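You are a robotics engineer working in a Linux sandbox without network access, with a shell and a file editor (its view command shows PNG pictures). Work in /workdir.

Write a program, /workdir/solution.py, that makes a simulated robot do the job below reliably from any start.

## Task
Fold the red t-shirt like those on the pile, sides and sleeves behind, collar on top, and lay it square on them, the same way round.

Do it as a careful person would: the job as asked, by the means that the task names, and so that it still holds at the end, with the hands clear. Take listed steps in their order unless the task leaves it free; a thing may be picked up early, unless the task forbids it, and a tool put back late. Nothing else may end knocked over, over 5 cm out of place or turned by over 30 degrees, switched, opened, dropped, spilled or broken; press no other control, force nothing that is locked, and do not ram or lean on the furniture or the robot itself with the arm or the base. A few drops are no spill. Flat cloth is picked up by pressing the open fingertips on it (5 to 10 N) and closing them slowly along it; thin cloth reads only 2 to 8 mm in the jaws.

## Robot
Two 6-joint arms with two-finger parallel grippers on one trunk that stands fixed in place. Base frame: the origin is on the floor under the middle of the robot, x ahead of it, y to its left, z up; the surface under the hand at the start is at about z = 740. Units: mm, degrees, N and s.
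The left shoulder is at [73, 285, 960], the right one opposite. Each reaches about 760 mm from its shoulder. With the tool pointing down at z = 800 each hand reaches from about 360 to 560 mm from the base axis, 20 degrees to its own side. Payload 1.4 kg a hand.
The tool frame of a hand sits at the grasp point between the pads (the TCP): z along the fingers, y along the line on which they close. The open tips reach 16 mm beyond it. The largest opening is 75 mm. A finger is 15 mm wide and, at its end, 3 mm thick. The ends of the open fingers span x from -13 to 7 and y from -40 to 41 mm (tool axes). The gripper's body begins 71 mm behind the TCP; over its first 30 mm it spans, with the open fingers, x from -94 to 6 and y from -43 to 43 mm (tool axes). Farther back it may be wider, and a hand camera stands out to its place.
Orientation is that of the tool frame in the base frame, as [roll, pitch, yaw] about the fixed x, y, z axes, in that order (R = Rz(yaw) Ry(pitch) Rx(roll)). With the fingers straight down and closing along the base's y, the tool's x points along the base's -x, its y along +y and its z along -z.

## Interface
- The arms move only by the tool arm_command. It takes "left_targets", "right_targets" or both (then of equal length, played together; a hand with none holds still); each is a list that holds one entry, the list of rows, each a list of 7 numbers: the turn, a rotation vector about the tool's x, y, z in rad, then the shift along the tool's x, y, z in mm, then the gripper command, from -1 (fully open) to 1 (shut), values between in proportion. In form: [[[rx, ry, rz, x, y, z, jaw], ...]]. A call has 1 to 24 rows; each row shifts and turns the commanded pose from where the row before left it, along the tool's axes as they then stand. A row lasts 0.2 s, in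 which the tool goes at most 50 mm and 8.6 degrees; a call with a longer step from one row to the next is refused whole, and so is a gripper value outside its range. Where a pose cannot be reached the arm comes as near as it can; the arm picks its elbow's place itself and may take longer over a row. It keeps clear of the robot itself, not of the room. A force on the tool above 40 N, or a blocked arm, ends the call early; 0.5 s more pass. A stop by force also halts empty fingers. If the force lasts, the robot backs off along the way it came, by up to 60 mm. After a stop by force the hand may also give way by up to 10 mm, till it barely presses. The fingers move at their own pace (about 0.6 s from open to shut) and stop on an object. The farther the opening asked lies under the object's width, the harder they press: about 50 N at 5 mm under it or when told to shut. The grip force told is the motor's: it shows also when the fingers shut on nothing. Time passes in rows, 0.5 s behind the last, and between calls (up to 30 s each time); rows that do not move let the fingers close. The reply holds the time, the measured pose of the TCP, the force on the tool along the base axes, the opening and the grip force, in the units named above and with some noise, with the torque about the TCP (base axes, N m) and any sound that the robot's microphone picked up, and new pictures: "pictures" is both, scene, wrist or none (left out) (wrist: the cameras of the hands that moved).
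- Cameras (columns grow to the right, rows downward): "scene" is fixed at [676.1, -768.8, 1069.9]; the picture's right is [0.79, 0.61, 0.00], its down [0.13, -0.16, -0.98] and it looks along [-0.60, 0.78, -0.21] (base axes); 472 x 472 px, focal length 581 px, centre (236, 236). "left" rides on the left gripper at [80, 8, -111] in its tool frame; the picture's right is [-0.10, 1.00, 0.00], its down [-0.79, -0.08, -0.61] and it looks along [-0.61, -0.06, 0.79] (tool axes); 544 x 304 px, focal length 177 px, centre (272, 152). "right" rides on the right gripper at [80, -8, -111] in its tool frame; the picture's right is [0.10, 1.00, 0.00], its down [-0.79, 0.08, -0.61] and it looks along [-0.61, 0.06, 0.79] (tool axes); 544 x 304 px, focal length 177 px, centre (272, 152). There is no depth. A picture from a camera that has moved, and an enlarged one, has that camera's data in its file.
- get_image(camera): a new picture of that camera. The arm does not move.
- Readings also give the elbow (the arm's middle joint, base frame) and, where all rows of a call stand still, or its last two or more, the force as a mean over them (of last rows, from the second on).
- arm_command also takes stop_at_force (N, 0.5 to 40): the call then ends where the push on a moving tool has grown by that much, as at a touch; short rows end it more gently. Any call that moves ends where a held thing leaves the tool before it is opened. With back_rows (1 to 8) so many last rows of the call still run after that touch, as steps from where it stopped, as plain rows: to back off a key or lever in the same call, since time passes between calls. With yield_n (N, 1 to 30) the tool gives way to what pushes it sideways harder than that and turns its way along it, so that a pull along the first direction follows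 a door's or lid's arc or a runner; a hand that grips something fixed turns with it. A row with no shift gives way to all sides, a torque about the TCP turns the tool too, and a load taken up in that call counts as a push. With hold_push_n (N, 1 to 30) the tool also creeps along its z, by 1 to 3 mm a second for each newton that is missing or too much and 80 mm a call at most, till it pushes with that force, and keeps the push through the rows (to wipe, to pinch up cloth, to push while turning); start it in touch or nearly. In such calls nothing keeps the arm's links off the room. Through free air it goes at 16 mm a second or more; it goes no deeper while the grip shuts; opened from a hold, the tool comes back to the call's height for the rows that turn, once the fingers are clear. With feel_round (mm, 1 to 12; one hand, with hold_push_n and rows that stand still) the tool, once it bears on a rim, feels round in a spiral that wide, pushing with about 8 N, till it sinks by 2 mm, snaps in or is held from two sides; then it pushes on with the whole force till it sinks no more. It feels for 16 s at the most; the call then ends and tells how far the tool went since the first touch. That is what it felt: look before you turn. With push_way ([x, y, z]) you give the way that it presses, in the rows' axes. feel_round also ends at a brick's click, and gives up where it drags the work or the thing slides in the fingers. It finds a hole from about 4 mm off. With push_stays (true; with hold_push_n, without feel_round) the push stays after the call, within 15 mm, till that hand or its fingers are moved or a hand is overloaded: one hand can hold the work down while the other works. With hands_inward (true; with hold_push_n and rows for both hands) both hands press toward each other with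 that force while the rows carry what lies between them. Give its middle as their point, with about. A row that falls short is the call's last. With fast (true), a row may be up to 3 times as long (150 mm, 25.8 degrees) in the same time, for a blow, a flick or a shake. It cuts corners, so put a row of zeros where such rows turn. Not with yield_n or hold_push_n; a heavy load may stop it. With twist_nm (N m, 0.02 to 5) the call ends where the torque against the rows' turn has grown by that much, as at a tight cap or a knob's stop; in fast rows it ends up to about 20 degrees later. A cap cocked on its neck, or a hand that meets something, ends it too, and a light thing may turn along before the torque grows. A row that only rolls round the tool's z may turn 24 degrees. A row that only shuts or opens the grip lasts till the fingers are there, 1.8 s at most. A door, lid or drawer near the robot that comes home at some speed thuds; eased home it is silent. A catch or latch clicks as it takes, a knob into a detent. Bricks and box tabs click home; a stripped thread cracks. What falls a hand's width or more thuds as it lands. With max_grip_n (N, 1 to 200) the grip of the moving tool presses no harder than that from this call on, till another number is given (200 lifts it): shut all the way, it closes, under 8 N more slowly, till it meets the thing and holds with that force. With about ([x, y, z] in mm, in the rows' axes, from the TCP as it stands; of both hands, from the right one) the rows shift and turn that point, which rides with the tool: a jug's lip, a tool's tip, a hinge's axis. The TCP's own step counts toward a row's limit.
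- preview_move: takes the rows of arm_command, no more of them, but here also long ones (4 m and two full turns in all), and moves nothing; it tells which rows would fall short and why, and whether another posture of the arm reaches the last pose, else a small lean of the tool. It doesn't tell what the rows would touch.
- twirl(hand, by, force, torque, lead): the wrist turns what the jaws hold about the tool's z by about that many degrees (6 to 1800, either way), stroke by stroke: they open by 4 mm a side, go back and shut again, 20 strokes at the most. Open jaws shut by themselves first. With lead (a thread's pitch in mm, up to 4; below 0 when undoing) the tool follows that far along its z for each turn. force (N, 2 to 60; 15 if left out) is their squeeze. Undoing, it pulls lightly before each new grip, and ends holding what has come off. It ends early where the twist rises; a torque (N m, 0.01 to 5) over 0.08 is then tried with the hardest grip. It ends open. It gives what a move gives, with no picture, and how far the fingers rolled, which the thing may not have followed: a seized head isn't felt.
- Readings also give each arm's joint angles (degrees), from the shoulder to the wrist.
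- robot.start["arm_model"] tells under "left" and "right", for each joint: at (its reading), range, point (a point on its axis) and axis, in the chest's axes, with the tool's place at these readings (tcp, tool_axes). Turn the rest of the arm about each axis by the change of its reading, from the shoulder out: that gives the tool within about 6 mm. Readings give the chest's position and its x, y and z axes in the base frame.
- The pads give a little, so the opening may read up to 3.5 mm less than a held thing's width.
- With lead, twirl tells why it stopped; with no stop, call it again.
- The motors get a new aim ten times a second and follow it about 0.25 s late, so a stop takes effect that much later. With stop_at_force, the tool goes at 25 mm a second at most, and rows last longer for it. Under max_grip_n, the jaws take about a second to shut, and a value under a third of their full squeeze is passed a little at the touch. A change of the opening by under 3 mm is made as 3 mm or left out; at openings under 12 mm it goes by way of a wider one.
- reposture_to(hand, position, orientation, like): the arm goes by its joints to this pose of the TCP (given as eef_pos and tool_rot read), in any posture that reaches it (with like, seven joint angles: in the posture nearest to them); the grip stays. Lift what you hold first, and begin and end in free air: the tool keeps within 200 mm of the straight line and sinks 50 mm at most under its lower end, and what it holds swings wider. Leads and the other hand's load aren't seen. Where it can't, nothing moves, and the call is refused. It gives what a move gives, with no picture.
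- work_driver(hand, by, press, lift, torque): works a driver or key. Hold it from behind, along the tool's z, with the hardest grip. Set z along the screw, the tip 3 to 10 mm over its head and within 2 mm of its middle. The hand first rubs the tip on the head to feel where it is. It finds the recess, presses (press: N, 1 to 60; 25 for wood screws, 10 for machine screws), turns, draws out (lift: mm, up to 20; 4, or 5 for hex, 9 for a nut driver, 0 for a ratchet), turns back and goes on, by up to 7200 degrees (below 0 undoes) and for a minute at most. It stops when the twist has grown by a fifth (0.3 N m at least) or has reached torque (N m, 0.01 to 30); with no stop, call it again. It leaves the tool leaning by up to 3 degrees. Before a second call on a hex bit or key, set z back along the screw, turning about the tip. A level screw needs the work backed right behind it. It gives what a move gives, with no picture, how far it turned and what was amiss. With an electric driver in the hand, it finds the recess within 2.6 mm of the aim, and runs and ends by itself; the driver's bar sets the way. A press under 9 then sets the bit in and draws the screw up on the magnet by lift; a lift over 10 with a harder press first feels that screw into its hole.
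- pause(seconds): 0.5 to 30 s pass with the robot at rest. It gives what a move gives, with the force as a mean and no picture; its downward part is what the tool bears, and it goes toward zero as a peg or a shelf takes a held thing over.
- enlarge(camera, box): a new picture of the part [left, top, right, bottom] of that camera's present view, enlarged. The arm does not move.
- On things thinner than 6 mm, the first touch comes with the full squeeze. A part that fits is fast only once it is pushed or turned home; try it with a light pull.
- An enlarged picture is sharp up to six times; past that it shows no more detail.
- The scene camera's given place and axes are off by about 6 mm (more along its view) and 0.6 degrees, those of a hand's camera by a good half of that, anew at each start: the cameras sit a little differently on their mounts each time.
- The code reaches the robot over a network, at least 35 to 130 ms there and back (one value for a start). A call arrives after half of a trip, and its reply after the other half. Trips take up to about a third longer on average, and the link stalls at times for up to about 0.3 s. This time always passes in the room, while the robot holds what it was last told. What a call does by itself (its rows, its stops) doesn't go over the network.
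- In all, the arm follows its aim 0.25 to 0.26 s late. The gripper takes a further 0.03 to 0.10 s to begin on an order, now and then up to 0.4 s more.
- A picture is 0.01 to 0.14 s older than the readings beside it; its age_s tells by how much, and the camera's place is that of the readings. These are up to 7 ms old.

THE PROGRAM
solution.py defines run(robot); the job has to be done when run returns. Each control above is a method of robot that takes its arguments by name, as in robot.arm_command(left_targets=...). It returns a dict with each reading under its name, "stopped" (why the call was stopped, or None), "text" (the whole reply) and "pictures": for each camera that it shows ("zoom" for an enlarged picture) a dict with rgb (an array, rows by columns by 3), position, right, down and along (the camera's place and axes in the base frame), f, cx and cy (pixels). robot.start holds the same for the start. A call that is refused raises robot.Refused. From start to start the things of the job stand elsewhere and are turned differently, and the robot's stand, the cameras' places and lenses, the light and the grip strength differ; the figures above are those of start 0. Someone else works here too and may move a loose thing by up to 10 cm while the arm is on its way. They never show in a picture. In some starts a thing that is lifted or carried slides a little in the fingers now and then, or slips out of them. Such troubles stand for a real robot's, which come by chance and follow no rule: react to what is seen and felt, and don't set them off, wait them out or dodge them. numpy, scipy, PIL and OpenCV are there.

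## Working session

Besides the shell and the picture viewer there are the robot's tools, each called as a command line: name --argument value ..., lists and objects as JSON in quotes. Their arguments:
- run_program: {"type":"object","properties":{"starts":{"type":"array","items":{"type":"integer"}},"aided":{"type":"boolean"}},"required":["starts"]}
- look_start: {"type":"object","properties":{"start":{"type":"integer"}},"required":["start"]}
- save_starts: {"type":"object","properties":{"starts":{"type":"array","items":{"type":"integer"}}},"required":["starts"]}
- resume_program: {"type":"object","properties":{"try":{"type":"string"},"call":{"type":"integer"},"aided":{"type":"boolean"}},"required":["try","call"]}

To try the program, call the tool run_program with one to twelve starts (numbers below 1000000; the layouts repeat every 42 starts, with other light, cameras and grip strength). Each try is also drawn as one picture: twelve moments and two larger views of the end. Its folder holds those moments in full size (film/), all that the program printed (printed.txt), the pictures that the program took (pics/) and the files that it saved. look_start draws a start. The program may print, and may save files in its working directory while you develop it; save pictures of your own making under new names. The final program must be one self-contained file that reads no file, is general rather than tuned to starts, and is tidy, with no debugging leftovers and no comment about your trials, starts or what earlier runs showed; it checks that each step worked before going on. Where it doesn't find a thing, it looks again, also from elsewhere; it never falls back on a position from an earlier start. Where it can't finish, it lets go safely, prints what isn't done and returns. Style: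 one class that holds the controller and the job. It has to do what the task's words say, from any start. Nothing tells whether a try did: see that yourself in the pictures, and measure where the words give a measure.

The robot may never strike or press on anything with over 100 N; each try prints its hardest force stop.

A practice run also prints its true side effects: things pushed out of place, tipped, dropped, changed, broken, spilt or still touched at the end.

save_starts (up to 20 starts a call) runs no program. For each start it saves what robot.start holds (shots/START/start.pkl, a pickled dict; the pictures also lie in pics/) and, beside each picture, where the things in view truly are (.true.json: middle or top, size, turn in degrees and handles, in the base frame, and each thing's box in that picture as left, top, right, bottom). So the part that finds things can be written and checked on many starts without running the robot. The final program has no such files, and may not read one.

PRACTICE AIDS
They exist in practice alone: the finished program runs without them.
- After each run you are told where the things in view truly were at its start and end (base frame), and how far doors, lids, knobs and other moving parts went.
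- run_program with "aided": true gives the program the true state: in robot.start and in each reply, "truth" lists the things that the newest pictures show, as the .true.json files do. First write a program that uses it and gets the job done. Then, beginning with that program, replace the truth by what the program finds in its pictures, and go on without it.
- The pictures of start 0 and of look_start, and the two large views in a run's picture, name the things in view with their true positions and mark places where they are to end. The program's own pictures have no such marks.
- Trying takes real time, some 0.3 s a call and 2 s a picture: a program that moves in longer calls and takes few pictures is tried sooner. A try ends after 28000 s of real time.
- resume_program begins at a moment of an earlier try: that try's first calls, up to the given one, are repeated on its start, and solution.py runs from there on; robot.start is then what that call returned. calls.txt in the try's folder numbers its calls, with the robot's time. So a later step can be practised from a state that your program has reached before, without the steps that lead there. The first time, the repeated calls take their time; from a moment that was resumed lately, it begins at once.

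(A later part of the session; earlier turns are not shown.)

```bash
cd /workdir; sed -n 420,720p dev/core.py
```

```text
        raise Setback(f"the {hand} hand cannot reach {tip.round()}")

    def send(self, rows, **options):
        for i in range(0, max(map(len, rows.values())), 24):
            reply = self.call("arm_command", **{h + "_targets": [r[i:i + 24]] for h, r in rows.items()}, **options)
            if reply["stopped"]:
                raise Setback(reply["stopped"].split(";")[0])

    def follow(self, tracks, step=44.0, gently=False):
        """Go through finely spaced joint readings, the hands in time with each other."""
        poses = {hand: forward(hand, track) for hand, track in tracks.items()}
        poses = {hand: (p, Rotation.from_matrix(a)) for hand, (p, a) in poses.items()}
        cost = np.max([np.maximum(np.linalg.norm(np.diff(p, axis=0), axis=1) / step,
                                  np.degrees((r[:-1].inv() * r[1:]).magnitude()) / 8) for p, r in poses.values()], 0)
        clock = np.r_[0, np.cumsum(cost + 1e-6)]
        share = np.linspace(0, 1, int(np.ceil(clock[-1] * (1.6 if gently else 1))) + 1)
        ticks = clock[-1] * ((1 - np.cos(np.pi * share)) / 2 if gently else share)
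        rows = {}
        for hand, (p, r) in poses.items():
            p, r = np.array([np.interp(ticks, clock, c) for c in p.T]).T, Slerp(clock, r)(ticks)
            rows[hand] = np.c_[(r[:-1].inv() * r[1:]).as_rotvec(), r[:-1].inv().apply(np.diff(p, axis=0)),
                               np.full(len(ticks) - 1, 1 - 2 * self.jaw[hand] / WIDEST)].tolist()
        self.send(rows)

    def swing(self, postures, **pace):
        """Go to joint readings by turning the joints evenly."""
        self.follow({hand: np.linspace(self.joints(hand), q, 40) for hand, q in postures.items()}, **pace)

    def travel(self, ways, step=44.0, gently=False):
        """Take the fingertips along straight lines through poses, as many for each hand."""
        tracks = {}
        for hand, way in ways.items():
            tracks[hand] = [self.joints(hand)]
            for (p0, a0), (p1, a1) in zip([self.pose(hand)] + way, way):
                spin = Rotation.from_matrix(a0.T @ a1).as_rotvec()
                for t in np.linspace(0, 1, 13)[1:]:
                    axes = a0 @ Rotation.from_rotvec(t * spin).as_matrix()
                    tracks[hand].append(self.solve(hand, p0 + t * (p1 - p0), axes))
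        self.follow(tracks, step, gently)

    def settle(self, goals, within=3.5):
        """Take up what the soft joints have left short of these poses."""
        for _ in range(2):
            short = {h: [g] for h, g in goals.items() if np.linalg.norm(self.pose(h)[0] - g[0]) > within}
            if short:
                self.travel(short)

    def jaws(self, openings, rows=1, **options):
        """Bring the jaws to these openings over so many rows while the tools stand still."""
        steps = {hand: np.linspace(self.jaw[hand], opening, rows + 1)[1:] for hand, opening in openings.items()}
        self.jaw.update(openings)
        self.send({h: [[0.0] * 6 + [1 - 2 * float(o) / WIDEST] for o in s] for h, s in steps.items()}, **options)

    def holds(self, hand):
        return self.jaw[hand] == 0 and self.state[hand + "_opening"] > 0.8

    def check_hold(self, *hands):
        if not all(map(self.holds, hands)):
            raise Setback("the shirt slipped from the fingers")

    # ---- Seeing ----

    def snap(self, hand, points=None):
        """A view from a hand's camera, enlarged to the points if any are given."""
        picture = self.call("get_image", camera=hand)["pictures"][hand]
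        view = self.as_view(hand, picture)
        if points is not None:
            uv = project(view, points)
            box = np.r_[np.maximum(uv.min(0) - 12, 0), np.minimum(uv.max(0) + 12, view.rgb.shape[1::-1])]
            view = self.as_view(hand, self.call("enlarge", camera=hand, box=[int(b) for b in box])["pictures"]["zoom"])
        return view

    def as_view(self, hand, picture):
        view = View(np.uint8(picture["rgb"] * self.gains[hand]), vec(*picture["position"]),
                    np.array([picture[k] for k in ("right", "down", "along")]), picture["f"],
                    vec(picture["cx"], picture["cy"]), None)
        pixels = np.stack(np.meshgrid(*map(np.arange, view.rgb.shape[1::-1])), -1)
        d = rays(view, pixels) @ self.read_pose(hand)[1] @ self.mount[hand][1].T
        free = finger_clearance(*np.moveaxis(177 * d[..., :2] / d[..., 2:], -1, 0), self.jaw[hand]) > 0
        return corrected(view._replace(free=free.astype(np.uint8)), hand, self.joints(hand), self.error[hand])

    def viewpoint(self, hand, points, lowest=930.0):
        """Joint readings from which the camera sees level points large, squarely and clear of the fingers."""
        offset, camera = self.mount[hand]
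        low, high = np.maximum(LOW + 6, [-95, -35, 35, -90, 35, -120]), np.minimum(HIGH - 6, [75, 120, 180, 90, 145, 120])

        def merit(q):
            tip, axes = self.pose(hand, q)
            eye = tip + axes @ (offset - FINGER * UP)
            d = points - eye[:, None]
            seen = d @ axes @ camera.T
            u, v = np.moveaxis(177 * seen[..., :2] / np.maximum(seen[..., 2:], 1), -1, 0)
            margin = np.minimum(np.minimum(250 - abs(u), v + 150), finger_clearance(u, v)).min(1)
            distance = np.linalg.norm(d, axis=2)
            facing = np.maximum(-d[..., 2] / distance, 1e-6)
            return ((np.log(facing / distance ** 2) + 2 * facing).mean(1) + 0.1 * np.minimum(margin - 6, 0)
                    - 0.05 * np.maximum(lowest - np.minimum(tip[:, 2], eye[:, 2] - 20), 0)
                    - 0.05 * np.maximum(160 - np.minimum(tip[:, 0], eye[:, 0]), 0) - 0.002 * abs(q - REST).max(1))

        random = np.random.default_rng(0)
        q = random.uniform(low, high, (4000, 6))
        for spread in (15, 10, 6, 4, 2, 1):
            q = q[np.argsort(-merit(q))[:30]]
            q = np.clip(np.r_[q, np.repeat(q, 30, 0) + random.normal(0, spread, (900, 6))], low, high)
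        return q[np.argmax(merit(q))]

    def aim(self, hand, points):
        self.jaw[hand] = 0.0
        self.swing({hand: self.viewpoint(hand, points)})
        self.call("pause", seconds=1.0)

    def look(self, hand, points):
        self.aim(hand, points)
        return self.snap(hand, points)

    def rest(self, *hands):
        self.swing({hand: REST for hand in hands})

    def calibrate(self):
        """Find both arms' errors from the print on the pile as it shows from many postures; gives its place."""
        self.jaw = {hand: 0.0 for hand in SIDE}
        self.rest(*SIDE)
        for aside in (0, 6, -6):
            shots = []
            for hand in SIDE:
                for posture in SURVEY[hand]:
                    self.swing({hand: posture + vec(aside, 0, 0, 0, 0, 0)})
                    self.call("pause", seconds=0.5)
                    view = self.snap(hand)
                    found = printed_patch(chart(view, PILE_TOP)[0])
                    if found:
                        shots.append((hand, self.joints(hand), view, found[1]))
                self.rest(hand)
            mark = self.fit_errors(shots)
            if mark is not None:
                return mark
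        raise Setback("the print on the pile is not to be made out")

    def fit_errors(self, shots):
        """Set the arms' errors so that all views of the print agree; gives its place, or None if they don't."""
        marks = 40.0 * np.array([(0, 0), (1, 0), (-1, 0), (0, 1), (0, -1)])
        seen = []
        for *_, white in sorted(shots, key=lambda shot: -shot[2].axes[2, 2] ** 2):
            pattern = cv2.getRectSubPix(white, (161, 161), tuple(middle_of(white > 0.5) - CHART_ORIGIN))
            warps = [(shot, match_print(pattern, shot[3])) for shot in shots]
            seen = max(seen, [(hand, q, view, np.c_[marks + 80, np.ones(5)] @ warp.T + CHART_ORIGIN)
                              for (hand, q, view, _), warp in warps if warp is not None], key=len)
            if len(seen) == len(shots):
                break
        if min(sum(shot[0] == hand for shot in seen) for hand in SIDE) < 4:
            return None

        def misfit(x):
            points = x[30:33] + np.c_[marks @ (np.eye(2) + x[33:].reshape(2, 2)), np.zeros(5)]
            error = dict(zip(SIDE, x[:30].reshape(2, 15)))
            pixels = [project(corrected(view, hand, q, error[hand]), points)
                      - project(view, np.c_[spots, np.full(5, PILE_TOP)]) for hand, q, view, spots in seen]
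            return np.r_[np.ravel(pixels) / 0.7, x[:30] / np.tile(ERROR_SPREAD, 2), (x[32] - PILE_TOP) / 3]

        fit = least_squares(misfit, np.r_[np.zeros(30), seen[0][3][0], PILE_TOP, np.zeros(4)], x_scale="jac")
        if np.std(fit.fun[:-31]) > 1.5:
            return None
        self.error = dict(zip(SIDE, fit.x[:30].reshape(2, 15)))
        return fit.x[30:33]

    # ---- The pile and the basket ----

    def find_pile(self, near):
        """Place of the pile's top; its angle points to the collar."""
        for half in (150, 230):
            found = printed_patch(chart(self.look("left", area(near, half, half, PILE_TOP)), PILE_TOP)[0])
            if found:
                middle, size, angle = cv2.minAreaRect(outlines(found[0], 0)[0])
                near, angle = level(middle + CHART_ORIGIN, PILE_TOP), (angle + 45) % 90 - 45
                if abs(min(size) - 185) < 15 and abs(max(size) - 223) < 15:
                    return Place(near + 4 * heading(angle), angle)
        raise Setback("the pile is not to be seen")

    def find_basket(self, *places):
        """Place of the basket, looked for from several sides round each of these places."""
        for near in places:
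            views = []
            for shift in (0, -90, 90):
                self.aim("right", area(near.middle + vec(0, shift, 0), 150, 130, RIM - 30))
                views.append(self.snap("right"))
                basket = fit_rim(views, near)
                if basket:
                    return basket
        raise Setback("the basket is not to be seen")

    def move_basket(self, basket, goal):
        """Slide the basket to the goal, again if it does not stand there; gives its place."""
        for _ in range(4):
            basket = self.find_basket(*((goal, basket) if self.slide_basket(basket, goal) else (basket, goal)))
            if np.linalg.norm(basket.middle - goal.middle) < 28 and abs(basket.angle - goal.angle) < 12:
                return basket
        raise Setback("the basket does not go where it should")

    def slide_basket(self, basket, goal):
        """Take the basket by its left wall and slide it round the right arm's foot; tells whether it was held."""
        def grip_at(place):
            return level(place.middle + BASKET_HALF[1] * heading(place.angle + 90), RIM - 28), tool(place.angle, 30)

        base = level(foot("right"), RIM)
        ends = np.array([(np.linalg.norm(p.middle - base), bearing("right", p.middle), p.angle) for p in (basket, goal)])
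        way = [grip_at(Place(base + r * heading(a), angle)) for r, a, angle in np.linspace(*ends, 7)[1:]]
        tip, axes = grip_at(basket)
        self.jaw["right"] = 44.0
        self.swing({"right": self.solve("right", tip + 120 * UP, axes)})
        self.hover_check(basket)
        self.travel({"right": [(tip + 45 * UP, axes)]})
        self.settle({"right": (tip + 45 * UP, axes)})
        self.travel({"right": [(tip, axes)]}, 25)
        self.jaws({"right": 0.0})
        held = self.holds("right")
        if held:
            self.travel({"right": way})
        self.jaws({"right": 30.0})
        tip, axes = self.pose("right")
        self.travel({"right": [(tip + 50 * UP, axes), (tip - 50 * axes[:, 2] + 100 * UP, axes)]})
        return held

    def hover_check(self, basket):
        pass

    # ---- Handling cloth ----

    def upright(self, hand, tip, lean=0.0, roll=0.0):
        """The reachable pose at tip whose tool leans nearest to so much away from the arm's foot."""
        return tip, self.pose(hand, self.solve(hand, tip, tool(bearing(hand, tip), lean) @ turn(UP, roll)))[1]

    def squarely(self, hand, tip, yaw, lean=0):
        """The pose at tip with level fingertips that close across yaw, leaning no more than the reach asks."""
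        for axes in (tool(yaw, more) for more in range(lean, 46)):
            pressed = tip - drift(hand, self.error[hand]) - 22 * UP - (FINGER - 4) * axes[:, 2]
            if comfortable(inverse(hand, pressed, axes) - self.error[hand][:6], TABLE):
                return tip, axes
        raise Setback(f"the {hand} hand cannot pinch at {tip.round()}")

    def pinch(self, spots, opening, push, hover):
        """Press the open fingertips on cloth at these poses and shut them; tells whether all hold some."""
        self.jaw.update({hand: opening for hand in spots})
        self.swing({hand: self.solve(hand, tip + hover * UP, axes) for hand, (tip, axes) in spots.items()})
        near = {hand: (tip + 12 * UP, axes) for hand, (tip, axes) in spots.items()}
        self.travel({hand: [pose] for hand, pose in near.items()})
        self.settle(near)
        ways = {hand: self.shut_on(hand, push) for hand in spots}
        self.travel({hand: [(self.pose(hand)[0] - 22 * way + 12 * UP, self.pose(hand)[1])] for hand, way in ways.items()})
        return all(map(self.holds, spots))

    def shut_on(self, hand, push):
        """Shut the jaws along the table; the soft wrist would skid if the push were not aimed back at the arm."""
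        tip, axes = self.pose(hand)
        way = unit(-UP - 0.8 * level(axes[:, 2], 0) - 0.1 * heading(bearing(hand, tip)) - 0.4 * (1 + axes[2, 2]) * level(axes[:, 2], 0))
        jaws = np.r_[np.full(5, self.jaw[hand]), np.linspace(self.jaw[hand], 0, 7)[1:], 0]
        self.jaw[hand] = 0.0
        for rows in (jaws, np.zeros(3)):
            reply = self.call("arm_command", hold_push_n=float(-push * way[2]), push_way=(way @ axes).tolist(),
                              **{hand + "_targets": [[[0.0] * 6 + [1 - 2 * float(o) / WIDEST] for o in rows]]})
            if not reply["stopped"]:
                break
        return way

    def pinch_firmly(self, spots, inward, opening=46.0, hover=60.0):
        """Pinch; where that catches nothing, try again a little farther into the cloth."""
        for again in range(3):
            if self.pinch({hand: (tip + 6 * again * inward, axes) for hand, (tip, axes) in spots.items()},
                          opening + 6 * again, 6.5 + 1.5 * again, hover):
                return
            self.let_go({hand: np.zeros(3) for hand in spots}, 44.0)
        raise Setback("the fingers catch no cloth")

    def let_go(self, shifts, opening=32.0, rise=6.0):
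        """Open the jaws, draw them off the cloth by these shifts and lift them."""
        self.jaws({hand: opening for hand in shifts})
        poses = {hand: self.pose(hand) for hand in shifts}
        self.travel({hand: [(tip + shifts[hand] + rise * UP, axes), (tip + 1.2 * shifts[hand] + 70 * UP, axes)]
                     for hand, (tip, axes) in poses.items()}, 25)

    def set_down(self):
        """Lay down what the hands still hold, well beside the pile, and take them away."""
        holding = [hand for hand in SIDE if self.holds(hand)]
        for hand in SIDE:
            tip, axes = self.pose(hand)
            if holding[-1:] == [hand]:
                free = vec(380, -340 + 60 * SIDE[hand], 1180)
                self.travel({hand: [(level(tip, max(tip[2], 1180)), axes), self.upright(hand, free, 45),
                                    self.upright(hand, level(free, TABLE + 50))]})
            self.jaws({hand: 44.0})
            tip, axes = self.pose(hand)
            self.travel({hand: [(level(tip - 40 * axes[:, 2], max(tip[2], 960)), axes)]})
            self.rest(hand)

    # ---- From the basket to the table ----

    def take_from_basket(self, basket):
        """Pinch the sleeve at the near end of the heap and lift it; tells whether the shirt was in the basket."""
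        view = self.look("right", area(basket.middle - 50 * heading(basket.angle), 90, 90, TABLE + 10))
        along = heading(basket.angle)
        heaps = [o + CHART_ORIGIN for o in outlines(is_red(chart(view, TABLE + 8)[0]), 4000)]
        heaps = [o for o in heaps if np.linalg.norm(o.mean(0) - basket.middle[:2]) < 170]
```

```bash
cd /workdir; sed -n 720,992p dev/core.py
```

```text
        heaps = [o for o in heaps if np.linalg.norm(o.mean(0) - basket.middle[:2]) < 170]
        if not heaps:
            return False
        tip = spot(Place(level(heaps[0][np.argmin(heaps[0] @ along[:2])], 0), basket.angle), 17, -8, TABLE + 6)
        axes = self.pose("right", self.solve("right", tip + 10 * UP, tool(basket.angle, 0)))[1]
        self.watch_post()
        self.pinch_firmly({"right": (tip, axes)}, along, 45.0, 130.0)
        base, toward = level(foot("right"), 0), bearing("right", tip)
        way = [self.upright("right", base + r * heading(toward + a) + z * UP, lean)
               for r, a, z, lean in ((550, 8, 1200, 65), (500, 18, 1350, 90))]
        self.travel({"right": [(level(tip, 940), axes)] + way})
        return True

    def take_from_table(self, toward):
        """Pinch the corner of the shirt that lies farthest toward this heading and lift it."""
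        border = outlines(self.survey(self.place_for_shirt(262, 20, 268), (-30, 420), (-230, 230))[0], 0)[0] + CHART_ORIGIN
        corner = border[np.argmax(border @ heading(toward)[:2])]
        inward = unit(level(border[np.linalg.norm(border - corner, axis=1) < 50].mean(0) - corner, 0))
        tip = level(corner, TABLE + 6) + 26 * inward
        self.pinch_firmly({"right": self.squarely("right", tip, bearing("right", tip))}, inward, 40.0)
        self.travel({"right": [self.upright("right", level(tip, 1000), 30), self.upright("right", vec(480, -330, 1320), 85)]})
        self.watch_post()

    def watch_post(self, height=1053.0, lean=55.0):
        """Turn the left camera to where the hanging shirt ends."""
        toward = bearing("left", HANG)
        self.jaw["left"] = 56.0
        self.swing({"left": self.solve("left", level(HANG, height) - 175 * heading(toward), tool(toward, lean))})

    def sight_low_tip(self, near=None):
        """The left camera's place and its ray to the low tip of the hanging shirt, once that is at rest."""
        last = np.zeros(3)
        for _ in range(7):
            view = self.snap("left")
            ray = lowest_ray(view, near)
            if ray is None:
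                raise Setback("no shirt hangs from the right hand")
            if np.linalg.norm(ray - last) < 0.015:
                break
            last = ray
            self.call("pause", seconds=0.5)
        return view.eye, unit(ray)

    def catch_low_tip(self):
        """Let the shirt hang from the right hand and take its lowest corner with the left."""
        self.swing({"right": self.solve("right", HANG, tool(15, 90))}, gently=True)
        for _ in range(3):
            above = self.sight_low_tip()
            self.watch_post(1020.0, 85.0)
            tip = crossing(*zip(above, self.sight_low_tip(above[1])))
            if np.linalg.norm(tip - level(HANG, 980)) < 170:
                axes = tool(bearing("left", tip), 90)
                self.travel({"left": [(tip + ahead * axes[:, 2] + up * UP, axes) for ahead, up in ((-95, -10), (-30, -20))]})
                self.travel({"left": [(tip + 22 * axes[:, 2] + 13 * UP, axes)]})
                self.jaws({"left": 0.0})
                if self.holds("left"):
                    return
            self.watch_post()
        raise Setback("the left hand does not catch the hanging shirt")

    def place_for_shirt(self, x, angle, margin):
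        """Where the neck is to lie, so that the left sleeve is clear of the pile."""
        edge = min(spot(self.pile, u, -PILE_HALF[1], 0)[1] for u in (-PILE_HALF[0], 0))
        return Place(vec(x, edge - margin, TABLE), angle)

    def spread(self):
        """Draw the shirt out on the table by the two corners held; gives where its neck should then lie."""
        neck = self.place_for_shirt(297, 36, 275)
        neck.middle[1] = min(neck.middle[1], -392)
        span = np.linalg.norm(self.pose("left")[0] - self.pose("right")[0]) + 18
        angle, roll = neck.angle - 48, {"left": 70, "right": -60}
        end = spot(neck, 414, 106, 0) - span / 2 * heading(angle + 90)
        run = (end[0] - 208) / heading(angle)[0]

        def station(share, z, lean):
            return end - (1 - share) * run * heading(angle), angle, z, lean

        def go(*stations, **pace):
            self.travel({hand: [self.upright(hand, spot(Place(middle, a), 0, side * span / 2, TABLE + z + 4 * side),
                                             lean, roll[hand]) for middle, a, z, lean in stations]
                         for hand, side in SIDE.items()}, **pace)
            self.check_hold(*SIDE)

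        go((vec(420, -290, 0), 0, 460, 75))
        go(station(0, 325, 30), gently=True)
        go(station(0.07, 265, 30), station(0.55, 135, 20), station(0.88, 48, 5), station(1, 22, 0), step=36)
        self.jaws({"left": 40.0, "right": 44.0})
        ways = {}
        for hand in SIDE:
            tip, axes = self.pose(hand)
            back = -35 * axes[:, 2] + 8 * UP if hand == "left" else 14 * heading(neck.angle - 70) + 10 * UP
            ways[hand] = [(tip + back, axes), (tip + 1.5 * back + 70 * UP, axes)]
        self.travel(ways, 25)
        return Place(spot(neck, 8, 30, TABLE), neck.angle - 3)

    # ---- Folding ----

    def survey(self, near, along, across):
        """The patch that the shirt covers and whether its print shows, seen with the left hand out of the way."""
        self.jaw = {hand: 0.0 for hand in SIDE}
        self.swing({"left": self.solve("left", vec(380, 70, 1000), tool(-70, 25))})
        for points in (region(near, along, across, TABLE), area(vec(430, -420, 0), 220, 280, TABLE)):
            patch, face_up = shirt_patch(self.look("right", points), self.pile)
            if patch is not None:
                return patch, face_up
        raise Setback("the shirt is not to be seen on the table")

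    def take_top(self, neck, across, near, far):
        """Pinch the cloth between near and far behind the neck with both hands, so far to either side."""
        tips = {hand: spot(neck, (near + far) / 2, side * across, TABLE + 10 + 2 * side) for hand, side in SIDE.items()}
        spots = {"left": self.squarely("left", tips["left"], bearing("left", tips["left"]), 30),
                 "right": self.squarely("right", tips["right"], neck.angle - 65, -14)}
        self.pinch_firmly(spots, np.sign(far) * heading(neck.angle), abs(far - near))
        self.grips = {hand: (SIDE[hand] * across, turn(UP, -neck.angle) @ axes) for hand, (_, axes) in spots.items()}

    def carry(self, *stations, **pace):
        """Take the held top edge through stations: a place, how far along it, a height and a stretch."""
        self.travel({hand: [(spot(place, u, v + SIDE[hand] * stretch, z), turn(UP, place.angle) @ axes)
                            for place, u, z, stretch in stations] for hand, (v, axes) in self.grips.items()}, **pace)
        self.check_hold(*SIDE)

    def shake_out(self, neck, goal):
        """Lift the shirt by its shoulders and lay it flat, face down, with the neck at the goal."""
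        self.take_top(neck, 132.0, 37.0, 83.0)
        self.carry((neck, 105, TABLE + 130, 0), (goal, 200, TABLE + 400, 3), step=36)
        self.carry((goal, 425, TABLE + 372, 4), gently=True)
        self.carry((goal, 415, TABLE + 322, 4), (goal, 218, TABLE + 172, 4), (goal, 85, TABLE + 46, 4),
                   (goal, 60, TABLE + 20, 4), step=33)
        self.let_go({hand: -30 * heading(goal.angle) for hand in SIDE}, 36.0, 6)

    def flatten(self, neck):
        """Shake the roughly spread shirt out till it lies flat; gives its neck and where to pinch the sleeves."""
        patch, face_up = self.survey(neck, (-30, 220), (-220, 220))
        neck, misfit = fit_edge(patch, top_edge(110, 238), neck)
        if misfit > 1.1:
            raise Setback("the shoulders do not show")
        if face_up:
            raise FaceUp("the shirt lies face up")
        goal = self.place_for_shirt(256, 20, 268)
        for _ in range(3):
            self.shake_out(neck, goal)
            patch, _ = self.survey(goal, (-30, 420), (-230, 230))
            neck, misfit = fit_edge(patch, body_outline(), goal)
            sleeves = {side: sleeve_spot(patch, neck, side) for side in (-1, 1)}
            if misfit < 1.8 and all(sleeves.values()) and fit_edge(patch, top_edge(66, 66), neck, 15, 6)[1] < 0.7:
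                return neck, sleeves
            if misfit > 2.8:
                break
        raise Setback("the shirt does not lie flat")

    def turn_over(self, goal, axes, rise):
        """Take the cloth in the right hand along an arch, so high, to the goal."""
        tip, first = self.pose("right")
        spin = Rotation.from_matrix(first.T @ axes).as_rotvec()
        self.travel({"right": [(tip + (goal - tip) * (1 - np.cos(np.pi * t)) / 2 + rise * np.sin(np.pi * t) * UP,
                                first @ Rotation.from_rotvec(t * spin).as_matrix()) for t in np.linspace(0, 1, 7)[1:]]}, 33)
        self.check_hold("right")

    def fold_side(self, neck, side, u, v):
        """Turn a side over onto the back by its sleeve, pinched at u, v, and smooth the sleeve out."""
        inward, axes = -side * heading(neck.angle + 90), tool(neck.angle, 0)
        self.pinch_firmly({"right": self.squarely("right", spot(neck, u, side * v, TABLE + 6), neck.angle)}, inward)
        root = v - 23
        goal = spot(neck, u + SLEEVE_SHIFT, side * (2 * STRIP_HALF - root + 18), TABLE + 23 + 3 * side)
        self.turn_over(goal, axes, 0.7 * (root - STRIP_HALF))
        short = np.clip(2 * (self.fold_edge(neck, side) - STRIP_HALF), 0, 60)
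        self.travel({"right": [(goal + short * inward, axes)]}, 25)
        self.let_go({"right": SLEEVE_STROKE * inward}, 32.0, 2)

    def fold_edge(self, neck, side):
        """How far from the middle line the fold lies that the right hand is making."""
        rgb, seen = chart(self.snap("right"), TABLE + 8)
        v = np.arange(50.0, 200)
        bare = sample(seen & ~is_red(rgb), neck, np.arange(60.0, 111, 5)[:, None], side * v) > 0.5
        bare = np.minimum(bare[:, :-6], bare[:, 6:])
        return np.median(v[bare.argmax(1)])

    def fold_hem(self, neck, side, half):
        inward = -side * heading(neck.angle + 90)
        self.pinch_firmly({"right": self.squarely("right", spot(neck, 345, side * 124, TABLE + 6), neck.angle)}, inward)
        self.turn_over(spot(neck, 345, side * (2 * half - 101), TABLE + 18), self.pose("right")[1], 22)
        self.let_go({"right": 40 * inward}, 30.0, 0)

    def find_strip(self, near, length):
        """Place of the folded strip's neck, midway between its sides."""
        patch, _ = self.survey(near, (-30, length), (-130, 150))
        neck, misfit = fit_edge(patch, top_edge(66, 66), near)
        right, left = side_edges(patch, neck, np.arange(40, 181, 20))
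        if misfit > 1.2 or not 145 < np.median(right + left) < 225 or max(right + left) > 250:
            raise Setback("the sides are not folded in properly")
        return Place(spot(neck, 0, (left - right)[:3].mean() / 2, TABLE), neck.angle)

    def draw_near(self, neck):
        """Drag the collar end of the strip well into the left arm's reach; gives its new place."""
        tip = spot(neck, 40, 62, TABLE + 8)
        toward = level(foot("left") - tip, 0)
        distance = np.linalg.norm(toward) - 600
        if distance < 20:
            return neck
        shift, twist = distance * unit(toward), -distance / 5
        self.pinch_firmly({"right": self.squarely("right", tip, neck.angle - 90)}, heading(neck.angle))
        self.travel({"right": [(level(tip + shift, TABLE + 14), turn(UP, twist) @ self.pose("right")[1])]}, 20)
        self.let_go({"right": -20 * heading(neck.angle + twist)}, 40.0)
        return self.find_strip(Place(neck.middle + shift, neck.angle + twist), 220)

    def lay_on_pile(self, neck):
        """Hang the strip over the pile, lay its lower half toward the robot and its upper half back over that."""
        pile, top = self.pile, self.pile.middle[2]
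        drop, end = LENGTH + 7 - GRIP_TO, PILE_HALF[0] - 7 - GRIP_TO
        self.take_top(neck, GRIP_ACROSS, GRIP_FROM, GRIP_TO)
        self.carry((neck, 85, TABLE + 130, 0), (neck._replace(angle=neck.angle - 6), 100, TABLE + drop + 86, 0), step=36)
        self.carry((pile, -28, top + drop + 48, 0), gently=True)
        self.carry((pile, -38, top + drop - 8, 0), (pile, -138, top + drop - 148, 0), step=30)
        self.carry((pile, -42, top + drop - 228, 0), (pile, end, top + 32, 3), step=30)
        self.let_go({hand: (GRIP_TO + 8) * heading(pile.angle) for hand in SIDE}, 30.0, 0)

    def inspect(self):
        """Look whether the shirt lies square on the pile."""
        self.rest("right")
        view = self.look("left", area(self.pile.middle, 160, 150, PILE_TOP + 10))
        self.rest("left")
        return view

    # ---- The job ----

    def make_strip(self, basket):
        """Get the shirt out, flat and folded to a strip, beginning anew from a corner if a step fails."""
        toward, in_basket = -70, True
        for _ in range(6):
            try:
                in_basket = in_basket and self.take_from_basket(basket)
                if not in_basket:
                    self.take_from_table(toward)
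                    toward = 45
                self.catch_low_tip()
                in_basket = False
                neck, sleeves = self.flatten(self.spread())
                for side, (u, v) in sleeves.items():
                    if HEM:
                        self.fold_hem(neck, side, STRIP_HALF - 6)
                    self.fold_side(neck, side, u, v)
                return self.draw_near(self.find_strip(neck, 420))
            except Setback as setback:
                print(f"Beginning anew: {setback}.")
                toward = 120 if isinstance(setback, FaceUp) else toward
                self.set_down()
        raise Setback("the shirt would not fold")

    def work(self):
        """Do the job; where that cannot be, let go safely and say what is not done."""
        undone = ["the shirt is not folded on the pile"]
        try:
            self.pile = self.find_pile(self.calibrate() + vec(50, 0, 0))
            self.rest("left")
            home = self.find_basket(BASKET_ZONE)
            undone.append("the basket is not back in its place")
            basket = self.move_basket(home, ASIDE)
            neck = self.make_strip(basket)
            self.rest("right")
            self.pile = self.find_pile(self.pile.middle)
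            self.lay_on_pile(neck)
            undone.pop(0)
            self.inspect()
            self.move_basket(self.find_basket(basket), home)
            self.rest("right")
        except (Setback, self.robot.Refused) as trouble:
            print(f"Not done: {' and '.join(undone)} ({trouble}).")
            with suppress(Setback, self.robot.Refused):
                self.set_down()


def run(robot):
    ShirtFolder(robot).work()
```

```bash
cd /workdir; cat dev/lab.py dev/exp18.py; ls runs/018_start145
```

```text
"""logging, pictures and truth around the core class"""
import os,pickle,time,contextlib,traceback,sys
import core
from core import *
np.set_printoptions(precision=1,suppress=True,linewidth=220)
TAGS=dict(calibrate='cal',find_pile='pile',move_basket='basket',find_basket='basket',take_from_basket='heap',take_from_table='regrip',catch_low_tip='hang',spread='lay',flatten='first',shake_out='shake',fold_side='sleeve',fold_hem='hem',find_strip='strip',draw_near='drag',lay_on_pile='lift',inspect='end',set_down='down')
class Lab(ShirtFolder):
    def __init__(s,robot):
        super().__init__(robot); s.n=0; s.np=0; s.tag='cal'; s.t0=time.time(); s.trace=open('trace.txt','w'); s.off=np.zeros(3); s.things={}; s.N=None
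        s.no=int(os.getcwd().split('start')[-1].split('_')[0]); s.dry=os.getcwd().startswith('/tmp'); s.note_truth()
        for m,t in TAGS.items():
            if hasattr(s,m): setattr(s,m,s.tagged(getattr(s,m),t))
        def fit(patch,edge,near,*a):
            M,m=fit_edge(patch,edge,near,*a)
            if not a:
                s.N=M; s.say('neck',s.local(near,M.middle)[:2],'%.1f misfit %.2f'%(M.angle,m),s.local(M,s.corners()))
                if s.tag=='strip': s.say('edges',*[e.astype(int) for e in side_edges(patch,M,[30,60,100,140,180,240,300,360])])
            return M,m
        core.fit_edge=fit
    def tagged(s,f,t):
        def g(*a,**k):
            s.tag=t; r=f(*a,**k)
            if t=='cal' and 'pile' in s.things: P=s.things['pile']; s.off=level(r-(np.array(P['centre'])-52*heading(P['yaw']+90)),0); s.say('off',s.off,s.error['left'][3:6],s.error['right'][3:6],s.gains['left'],s.gains['right'])
            if t=='pile' and 'pile' in s.things: P=s.things['pile']; s.say(r.middle,'%.0f'%r.angle,s.local(r,P['centre']+s.off),'%.1f'%(r.angle-P['yaw']-90))
            if t=='hang': s.say('caught',((s.corners()[0]-s.pose('left')[0])@s.pose('left')[1]).round(),'span %.0f'%np.linalg.norm(s.pose('left')[0]-s.pose('right')[0]))
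            if t=='shake': s.tag='flat'

            if t=='end':
                s.scene(area(s.pile.middle,150,150,790)); s.note()
                if 'shirt' in s.things: T=s.things['shirt']; s.say('box',s.local(s.pile,np.array(T['corners'])+s.off),T['top_z'],s.local(s.pile,s.things['pile']['centre']+s.off))
            return r
        return g
    def note_truth(s):
        for t in s.state.get('truth',[]):
            k={'red t-shirt':'shirt','shirt basket':'basket'}.get(t['name'],'pile' if t['centre'][2]>760 else 'low'); s.things[k]=t
    def call(s,name,**a):
        r=super().call(name,**a); s.n+=1; s.note_truth(); st=s.state; T=s.things.get('shirt',{})
        print(s.n,name[:3],s.tag,'%.1f %.0f'%(st['time'],time.time()-s.t0),*[x for h in SIDE for x in(h[0].upper(),s.pose(h)[0].round().astype(int).tolist(),st[h+'_contact_force'],st[h+'_opening'],st[h+'_grip_force'])],'|',T.get('own_corners'),T.get('neck'),T.get('lies_open'),r.get('stopped') or '',file=s.trace,flush=True)
        if r.get('stopped'): print('  stopped',s.tag,r['stopped'][:110])
        return r
    def snap(s,hand,points=None):
        v=super().snap(hand,points); s.np+=1
        if not s.dry:
            n=f'{s.np:02d}_{s.tag}'; cv2.imwrite(n+'.png',v.rgb[...,::-1])
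            pickle.dump(dict(view=v._asdict(),things=dict(s.things),off=s.off,hand=hand,pose={h:s.pose(h) for h in SIDE},q=s.joints(hand),error=s.error,jaw=dict(s.jaw),pile=s.pile and tuple(s.pile),N=s.N and tuple(s.N)),open(n+'.pkl','wb'))
        return v
    def scene(s,points):
        if s.dry: return
        p=s.robot.start['pictures']['scene']; v=View(p['rgb'],vec(*p['position']),np.array([p[k] for k in('right','down','along')]),p['f'],vec(p['cx'],p['cy']),None)
        uv=project(v,points); box=np.r_[np.clip(uv.min(0)-10,0,440),np.clip(uv.max(0)+10,30,472)]
        z=s.call('enlarge',camera='scene',box=[int(b) for b in box])['pictures']['zoom']; s.np+=1; cv2.imwrite(f'{s.np:02d}_{s.tag}_scene.png',z['rgb'][...,::-1])
    def say(s,*a): print('%.0f'%s.state['time'],s.tag,*a,flush=True)
    def corners(s):
        T=s.things.get('shirt'); return np.array(T['own_corners']+[T['neck']])+s.off if T else np.zeros((5,3))
    def shut_on(s,h,push):
        p0=s.pose(h)[0]; t=s.state['time']; w=super().shut_on(h,push); b=bearing(h,p0)
        s.say('pinch',h[0],s.local(s.N,p0) if s.N else p0.round(),'slide',((s.pose(h)[0]-p0)@turn(UP,b)).round(),'r %.0f t %.1f'%(np.linalg.norm((p0-foot(h))[:2]),s.state['time']-t),s.state[h+'_opening'],s.state[h+'_grip_force']); return w
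    def local(s,P,p): return ((p-P.middle)@turn(UP,P.angle)).round().astype(int).tolist()
    def note(s): s.say(s.local(s.pile,np.array([s.pose(h)[0] for h in SIDE])),s.local(s.pile,s.corners()),[s.state[h+'_opening'] for h in SIDE])
    def carry(s,*st,**k):
        super().carry(*st,**k); P=s.pile
        if s.tag=='lift' and st[-1][0] is P:
            z=st[-1][2]-P.middle[2]
            if z>300: s.scene(np.r_[area(P.middle,120,130,760),area(P.middle,120,130,1200)])
            elif z>100: s.scene(np.r_[area(P.middle,140,130,760),area(P.middle,140,130,1000)])
            elif not s.dry: s.snap('left'); s.snap('right')
            s.note()
    def fold_edge(s,N,side):
        e=95. if s.dry else super().fold_edge(N,side); s.say('edge',e,s.local(N,s.pose('right')[0])); return e
    def hover_check(s,b):
        if not s.dry: f=fit_rim([s.snap('right')],b); s.say('hover',f and (s.local(b,f.middle),round(f.angle-b.angle,1)))
def quiet(cls):
    def run(robot):
        with open('log.txt','w',buffering=1) as o, contextlib.redirect_stdout(o):
            try: cls(robot).job()
            except Exception: traceback.print_exc(file=o)
    return run
import sys; sys.path.insert(0,'/workdir/dev')
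from lab import *
SHAKE={1:((62,70),(72,20),(52,16)),2:((55,70),(85,20),(45,16)),3:((62,66),(60,18))}
#     shake sleeve hemhalf half  final hem_at second grip   open stroke
PLAN={145:(1,0,80,92,'E',20,(62,0,62),50,25),146:(2,1,86,92,'E',12,(62,0,62),30,50),147:(3,1,80,95,'E',20,(62,8,68),50,0),
      148:(1,1,86,95,'E',28,(62,8,72),50,25),149:(2,0,80,92,'E',12,(62,-8,60),60,0),150:(3,1,80,92,'E',20,(66,-4,66),30,50),
      151:(1,1,80,95,'E',12,(66,4,56),50,25),152:(2,0,86,95,'E',20,(62,0,62),60,0),153:(3,1,86,92,'E',5,(62,0,50),40,25),
      154:(1,1,80,95,'Z',0,0,0,0),155:(2,1,86,92,'Z',0,0,0,0),156:(3,0,80,95,'Z',0,0,0,0)}
AXIS=vec(.4,.92)
def cuff(patch,neck,side):
    u,v=np.meshgrid(np.arange(20.,250),np.arange(165.,280)); m=sample(patch,neck,u,side*v)>.5; P=np.c_[u[m],v[m]]
    if len(P)<600: return None
    d=P@AXIS; e=np.percentile(d,97); q=P[(d>e-30)&(d<e-8)].mean(0); return q+(e-17-q@AXIS)*AXIS
class Exp(Lab):
    def job(s):
        s.plan=PLAN[s.no]; s.say(s.plan); s.SH,s.SL,s.HH,core.STRIP_HALF,s.FIN,s.HEM_AT,s.G2,s.OP,s.ST=s.plan; core.GRIP_ACROSS,core.GRIP_FROM,core.GRIP_TO=66.,8.,60.
        cr=core.crossing
        def crossing(e,d):
            t=cr(e,d); c=s.corners()[0]
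            if np.linalg.norm(t-c)>45 and not s.dry: s.say('WRONG TIP',(t-c).round()); return c+8*UP
            return t
        core.crossing=crossing
        s.pile=s.find_pile(s.calibrate()+vec(50,0,0)); s.rest('left'); home=s.find_basket(BASKET_ZONE); basket=s.move_basket(home,ASIDE)
        s.take_from_basket(basket); s.catch_low_tip(); neck,patch=s.flatten(s.spread())
        for side in (-1,1):
            s.fold_hem(neck,side,s.HH)
            if s.SL: s.fold_side(neck,side,*cuff(patch,neck,side))
            else: s.tag='sleeve'; Lab.fold_side(s,neck,side,*sleeve_spot(patch,neck,side))
        neck=s.draw_near(s.find_strip(neck,420))
        if s.FIN=='E': s.transfer(*s.halve(neck))
        else: s.lay_on_pile(neck)
        s.inspect(); s.pat(); s.inspect()
    def hover_check(s,b): pass
    def find_strip(s,near,length):
        patch,_=s.survey(near,(-30,420),(-130,150)); neck,m=core.fit_edge(patch,top_edge(66,66),near); r,l=side_edges(patch,neck,[40,60,80,360,375]); mid=(l-r)/2
        s.hem=spot(neck,400,mid[3:].mean(),TABLE); return Place(spot(neck,0,mid[:3].mean(),TABLE),neck.angle)
    def shake_out(s,neck,goal):
        s.take_top(neck,132.,37.,83.)
        s.carry((neck,105,TABLE+130,0),(goal,200,TABLE+400,3),step=36)
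        s.carry((goal,420,TABLE+372,4),gently=True); w=SHAKE[s.SH]
        s.carry((goal,414,TABLE+322,4),(goal,218,TABLE+172,4),(goal,w[0][0]+5,TABLE+w[0][1],4),step=33)
        s.carry(*[(goal,u+5,TABLE+z,4) for u,z in w[1:]],step=18)
        s.let_go({h:-20*heading(goal.angle) for h in SIDE},36.,10)
    def flatten(s,neck):
        patch,up=s.survey(neck,(-30,220),(-220,220)); neck,m=core.fit_edge(patch,top_edge(110,238),neck); goal=s.place_for_shirt(256,20,268)
        if m>1.1: raise Setback('shoulders')
        for i in range(2):
            s.shake_out(neck,goal); patch,_=s.survey(goal,(-30,420),(-230,230)); neck,m=core.fit_edge(patch,body_outline(),goal); k=core.fit_edge(patch,top_edge(66,66),neck,15,6)[1]; s.say('collar %.2f'%k)
            if m<1.5 and k<.5 or i: return neck,patch
            neck=Place(spot(goal,12,-3,TABLE),goal.angle-2)
    def fold_side(s,neck,side,u,v):
        inward=-side*heading(neck.angle+90); yaw=neck.angle+side*18; axes=turn(heading(yaw),side*42)@tool(yaw,0)
        s.pinch_firmly({'right':s.squarely('right',spot(neck,u,side*v,TABLE+6),neck.angle-side*23)},inward,38.)
        root=v-17; goal=spot(neck,u-14,side*(2*core.STRIP_HALF-root+18),TABLE+23+3*side)
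        s.turn_over(goal,axes,.7*(root-core.STRIP_HALF))
        short=np.clip(2*(s.fold_edge(neck,side)-core.STRIP_HALF),0,60); s.travel({'right':[(goal+short*inward,axes)]},25)
        s.let_go({'right':35*inward},30.,12)
    def halve(s,neck):
        s.tag='halve'; edge=s.place_for_shirt(0,0,115).middle[1]; mid=vec(338,min(edge,-280),TABLE); Q=Place(mid,np.clip(angle_of(s.hem-mid),-8,14)); s.say('Q',Q.middle,'%.0f'%Q.angle,s.local(Q,neck.middle),'%.0f'%neck.angle)
        s.take_top(neck,66.,8.,60.); back=-120
        s.carry((neck,45,TABLE+100,0),(Q,back,TABLE+235,0),step=25)
        for i in range(3):
            C=np.array(s.local(Q,s.corners())); hem=76 if s.dry else C[:2,0].mean(); s.say('hem',back,C.tolist(),s.local(Q,np.array([s.pose(h)[0] for h in SIDE])))
            if not s.dry and i==0: s.snap('left'); s.snap('right')
            if hem<88 or back<-150: break
            back=max(back-(hem-76),-155); s.carry((Q,back,TABLE+235,0),step=20)
        e=hem+s.HEM_AT-34
        s.carry((Q,e-170,TABLE+195,0),(Q,e-85,TABLE+135,0),(Q,e-12,TABLE+52,2),(Q,e,TABLE+28,3),step=25); s.say('laid',e,s.local(Q,s.corners()))
        if not s.dry: s.snap('left'); s.snap('right')
        s.let_go({h:56*heading(Q.angle) for h in SIDE},30.,0)
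        s.tag='packet'; near=Place(spot(Q,e+34,0,TABLE),Q.angle+180); patch,_=s.survey(near,(-40,240),(-120,120))
        if s.dry: return Place(near.middle,Q.angle),215
        N,m=core.fit_edge(patch,top_edge(66,66),near,30,12); r,l=side_edges(patch,N,[30,60,100,140,170]); u=np.arange(0,280.); L=np.median([(sample(patch,N,u,v+0*u)>.5).sum() for v in(-30,0,30)])+13
        s.say('size',r,l,L,'top',s.things['shirt']['top_z']); s.scene(area(Q.middle,150,150,760))
        if m>.8: N=near
        return Place(spot(N,0,(l-r)[:2].mean()/2,TABLE),N.angle-180),np.clip(L,200,235)
    def transfer(s,P,L):
        s.tag='lift'; v,a,b=s.G2; pile=s.pile; top=pile.middle[2]; g=(a+b)/2; e=L/2-13-g; s.N=P
        s.take_top(P,v,-a,-b)
        s.carry((P,-75,TABLE+115,0),(P,-150,TABLE+265,2),step=30); s.scene(np.r_[area(P.middle,150,130,740),area(P.middle,150,130,1000)])
        s.carry((pile,-98,top+235,2),gently=True)
        s.carry((pile,-98,top+172,2),(pile,-25,top+125,2),(pile,e+6,top+62,2),(pile,e,top+24,2),step=25)
        s.let_go({h:s.ST*heading(pile.angle) for h in SIDE},float(s.OP),4 if s.ST else 20)
    def pat(s):
        s.tag='pat'; pile=s.pile; s.jaw['right']=70.; z=pile.middle[2]; way=[]
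        for u,v in((20,0),(-35,0),(-88,-25),(-88,25)):
            way+=[(spot(pile,u,v,z+h),tool(pile.angle,0)) for h in(75,14,75)]
        s.swing({'right':s.solve('right',way[0][0]+50*UP,way[0][1])}); s.travel({'right':way},30)
run=quiet(Exp)
01_cal.pkl
01_cal.png
02_cal.pkl
02_cal.png
03_cal.pkl
03_cal.png
04_cal.pkl
04_cal.png
05_cal.pkl
05_cal.png
06_cal.pkl
06_cal.png
07_cal.pkl
07_cal.png
08_cal.pkl
08_cal.png
09_cal.pkl
09_cal.png
10_cal.pkl
10_cal.png
11_cal.pkl
11_cal.png
12_cal.pkl
12_cal.png
13_pile.pkl
13_pile.png
14_basket.pkl
14_basket.png
15_basket.pkl
15_basket.png
16_heap.pkl
16_heap.png
17_hang.pkl
17_hang.png
18_hang.pkl
18_hang.png
19_hang.pkl
19_hang.png
20_hang.pkl
20_hang.png
21_hang.pkl
21_hang.png
22_hang.pkl
22_hang.png
23_hang.pkl
23_hang.png
24_first.pkl
24_first.png
25_flat.pkl
25_flat.png
26_sleeve.pkl
26_sleeve.png
27_sleeve.pkl
27_sleeve.png
28_strip.pkl
28_strip.png
29_halve.pkl
29_halve.png
30_halve.pkl
30_halve.png
31_halve.pkl
31_halve.png
32_halve.pkl
32_halve.png
33_packet.pkl
33_packet.png
34_packet_scene.png
35_lift_scene.png
36_lift_scene.png
37_lift.pkl
37_lift.png
38_lift.pkl
38_lift.png
39_end.pkl
39_end.png
40_end_scene.png
41_end.pkl
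41_end.png
42_end_scene.png
calls.txt
film
film.png
log.txt
pics
printed.txt
solution.py
trace.txt
```

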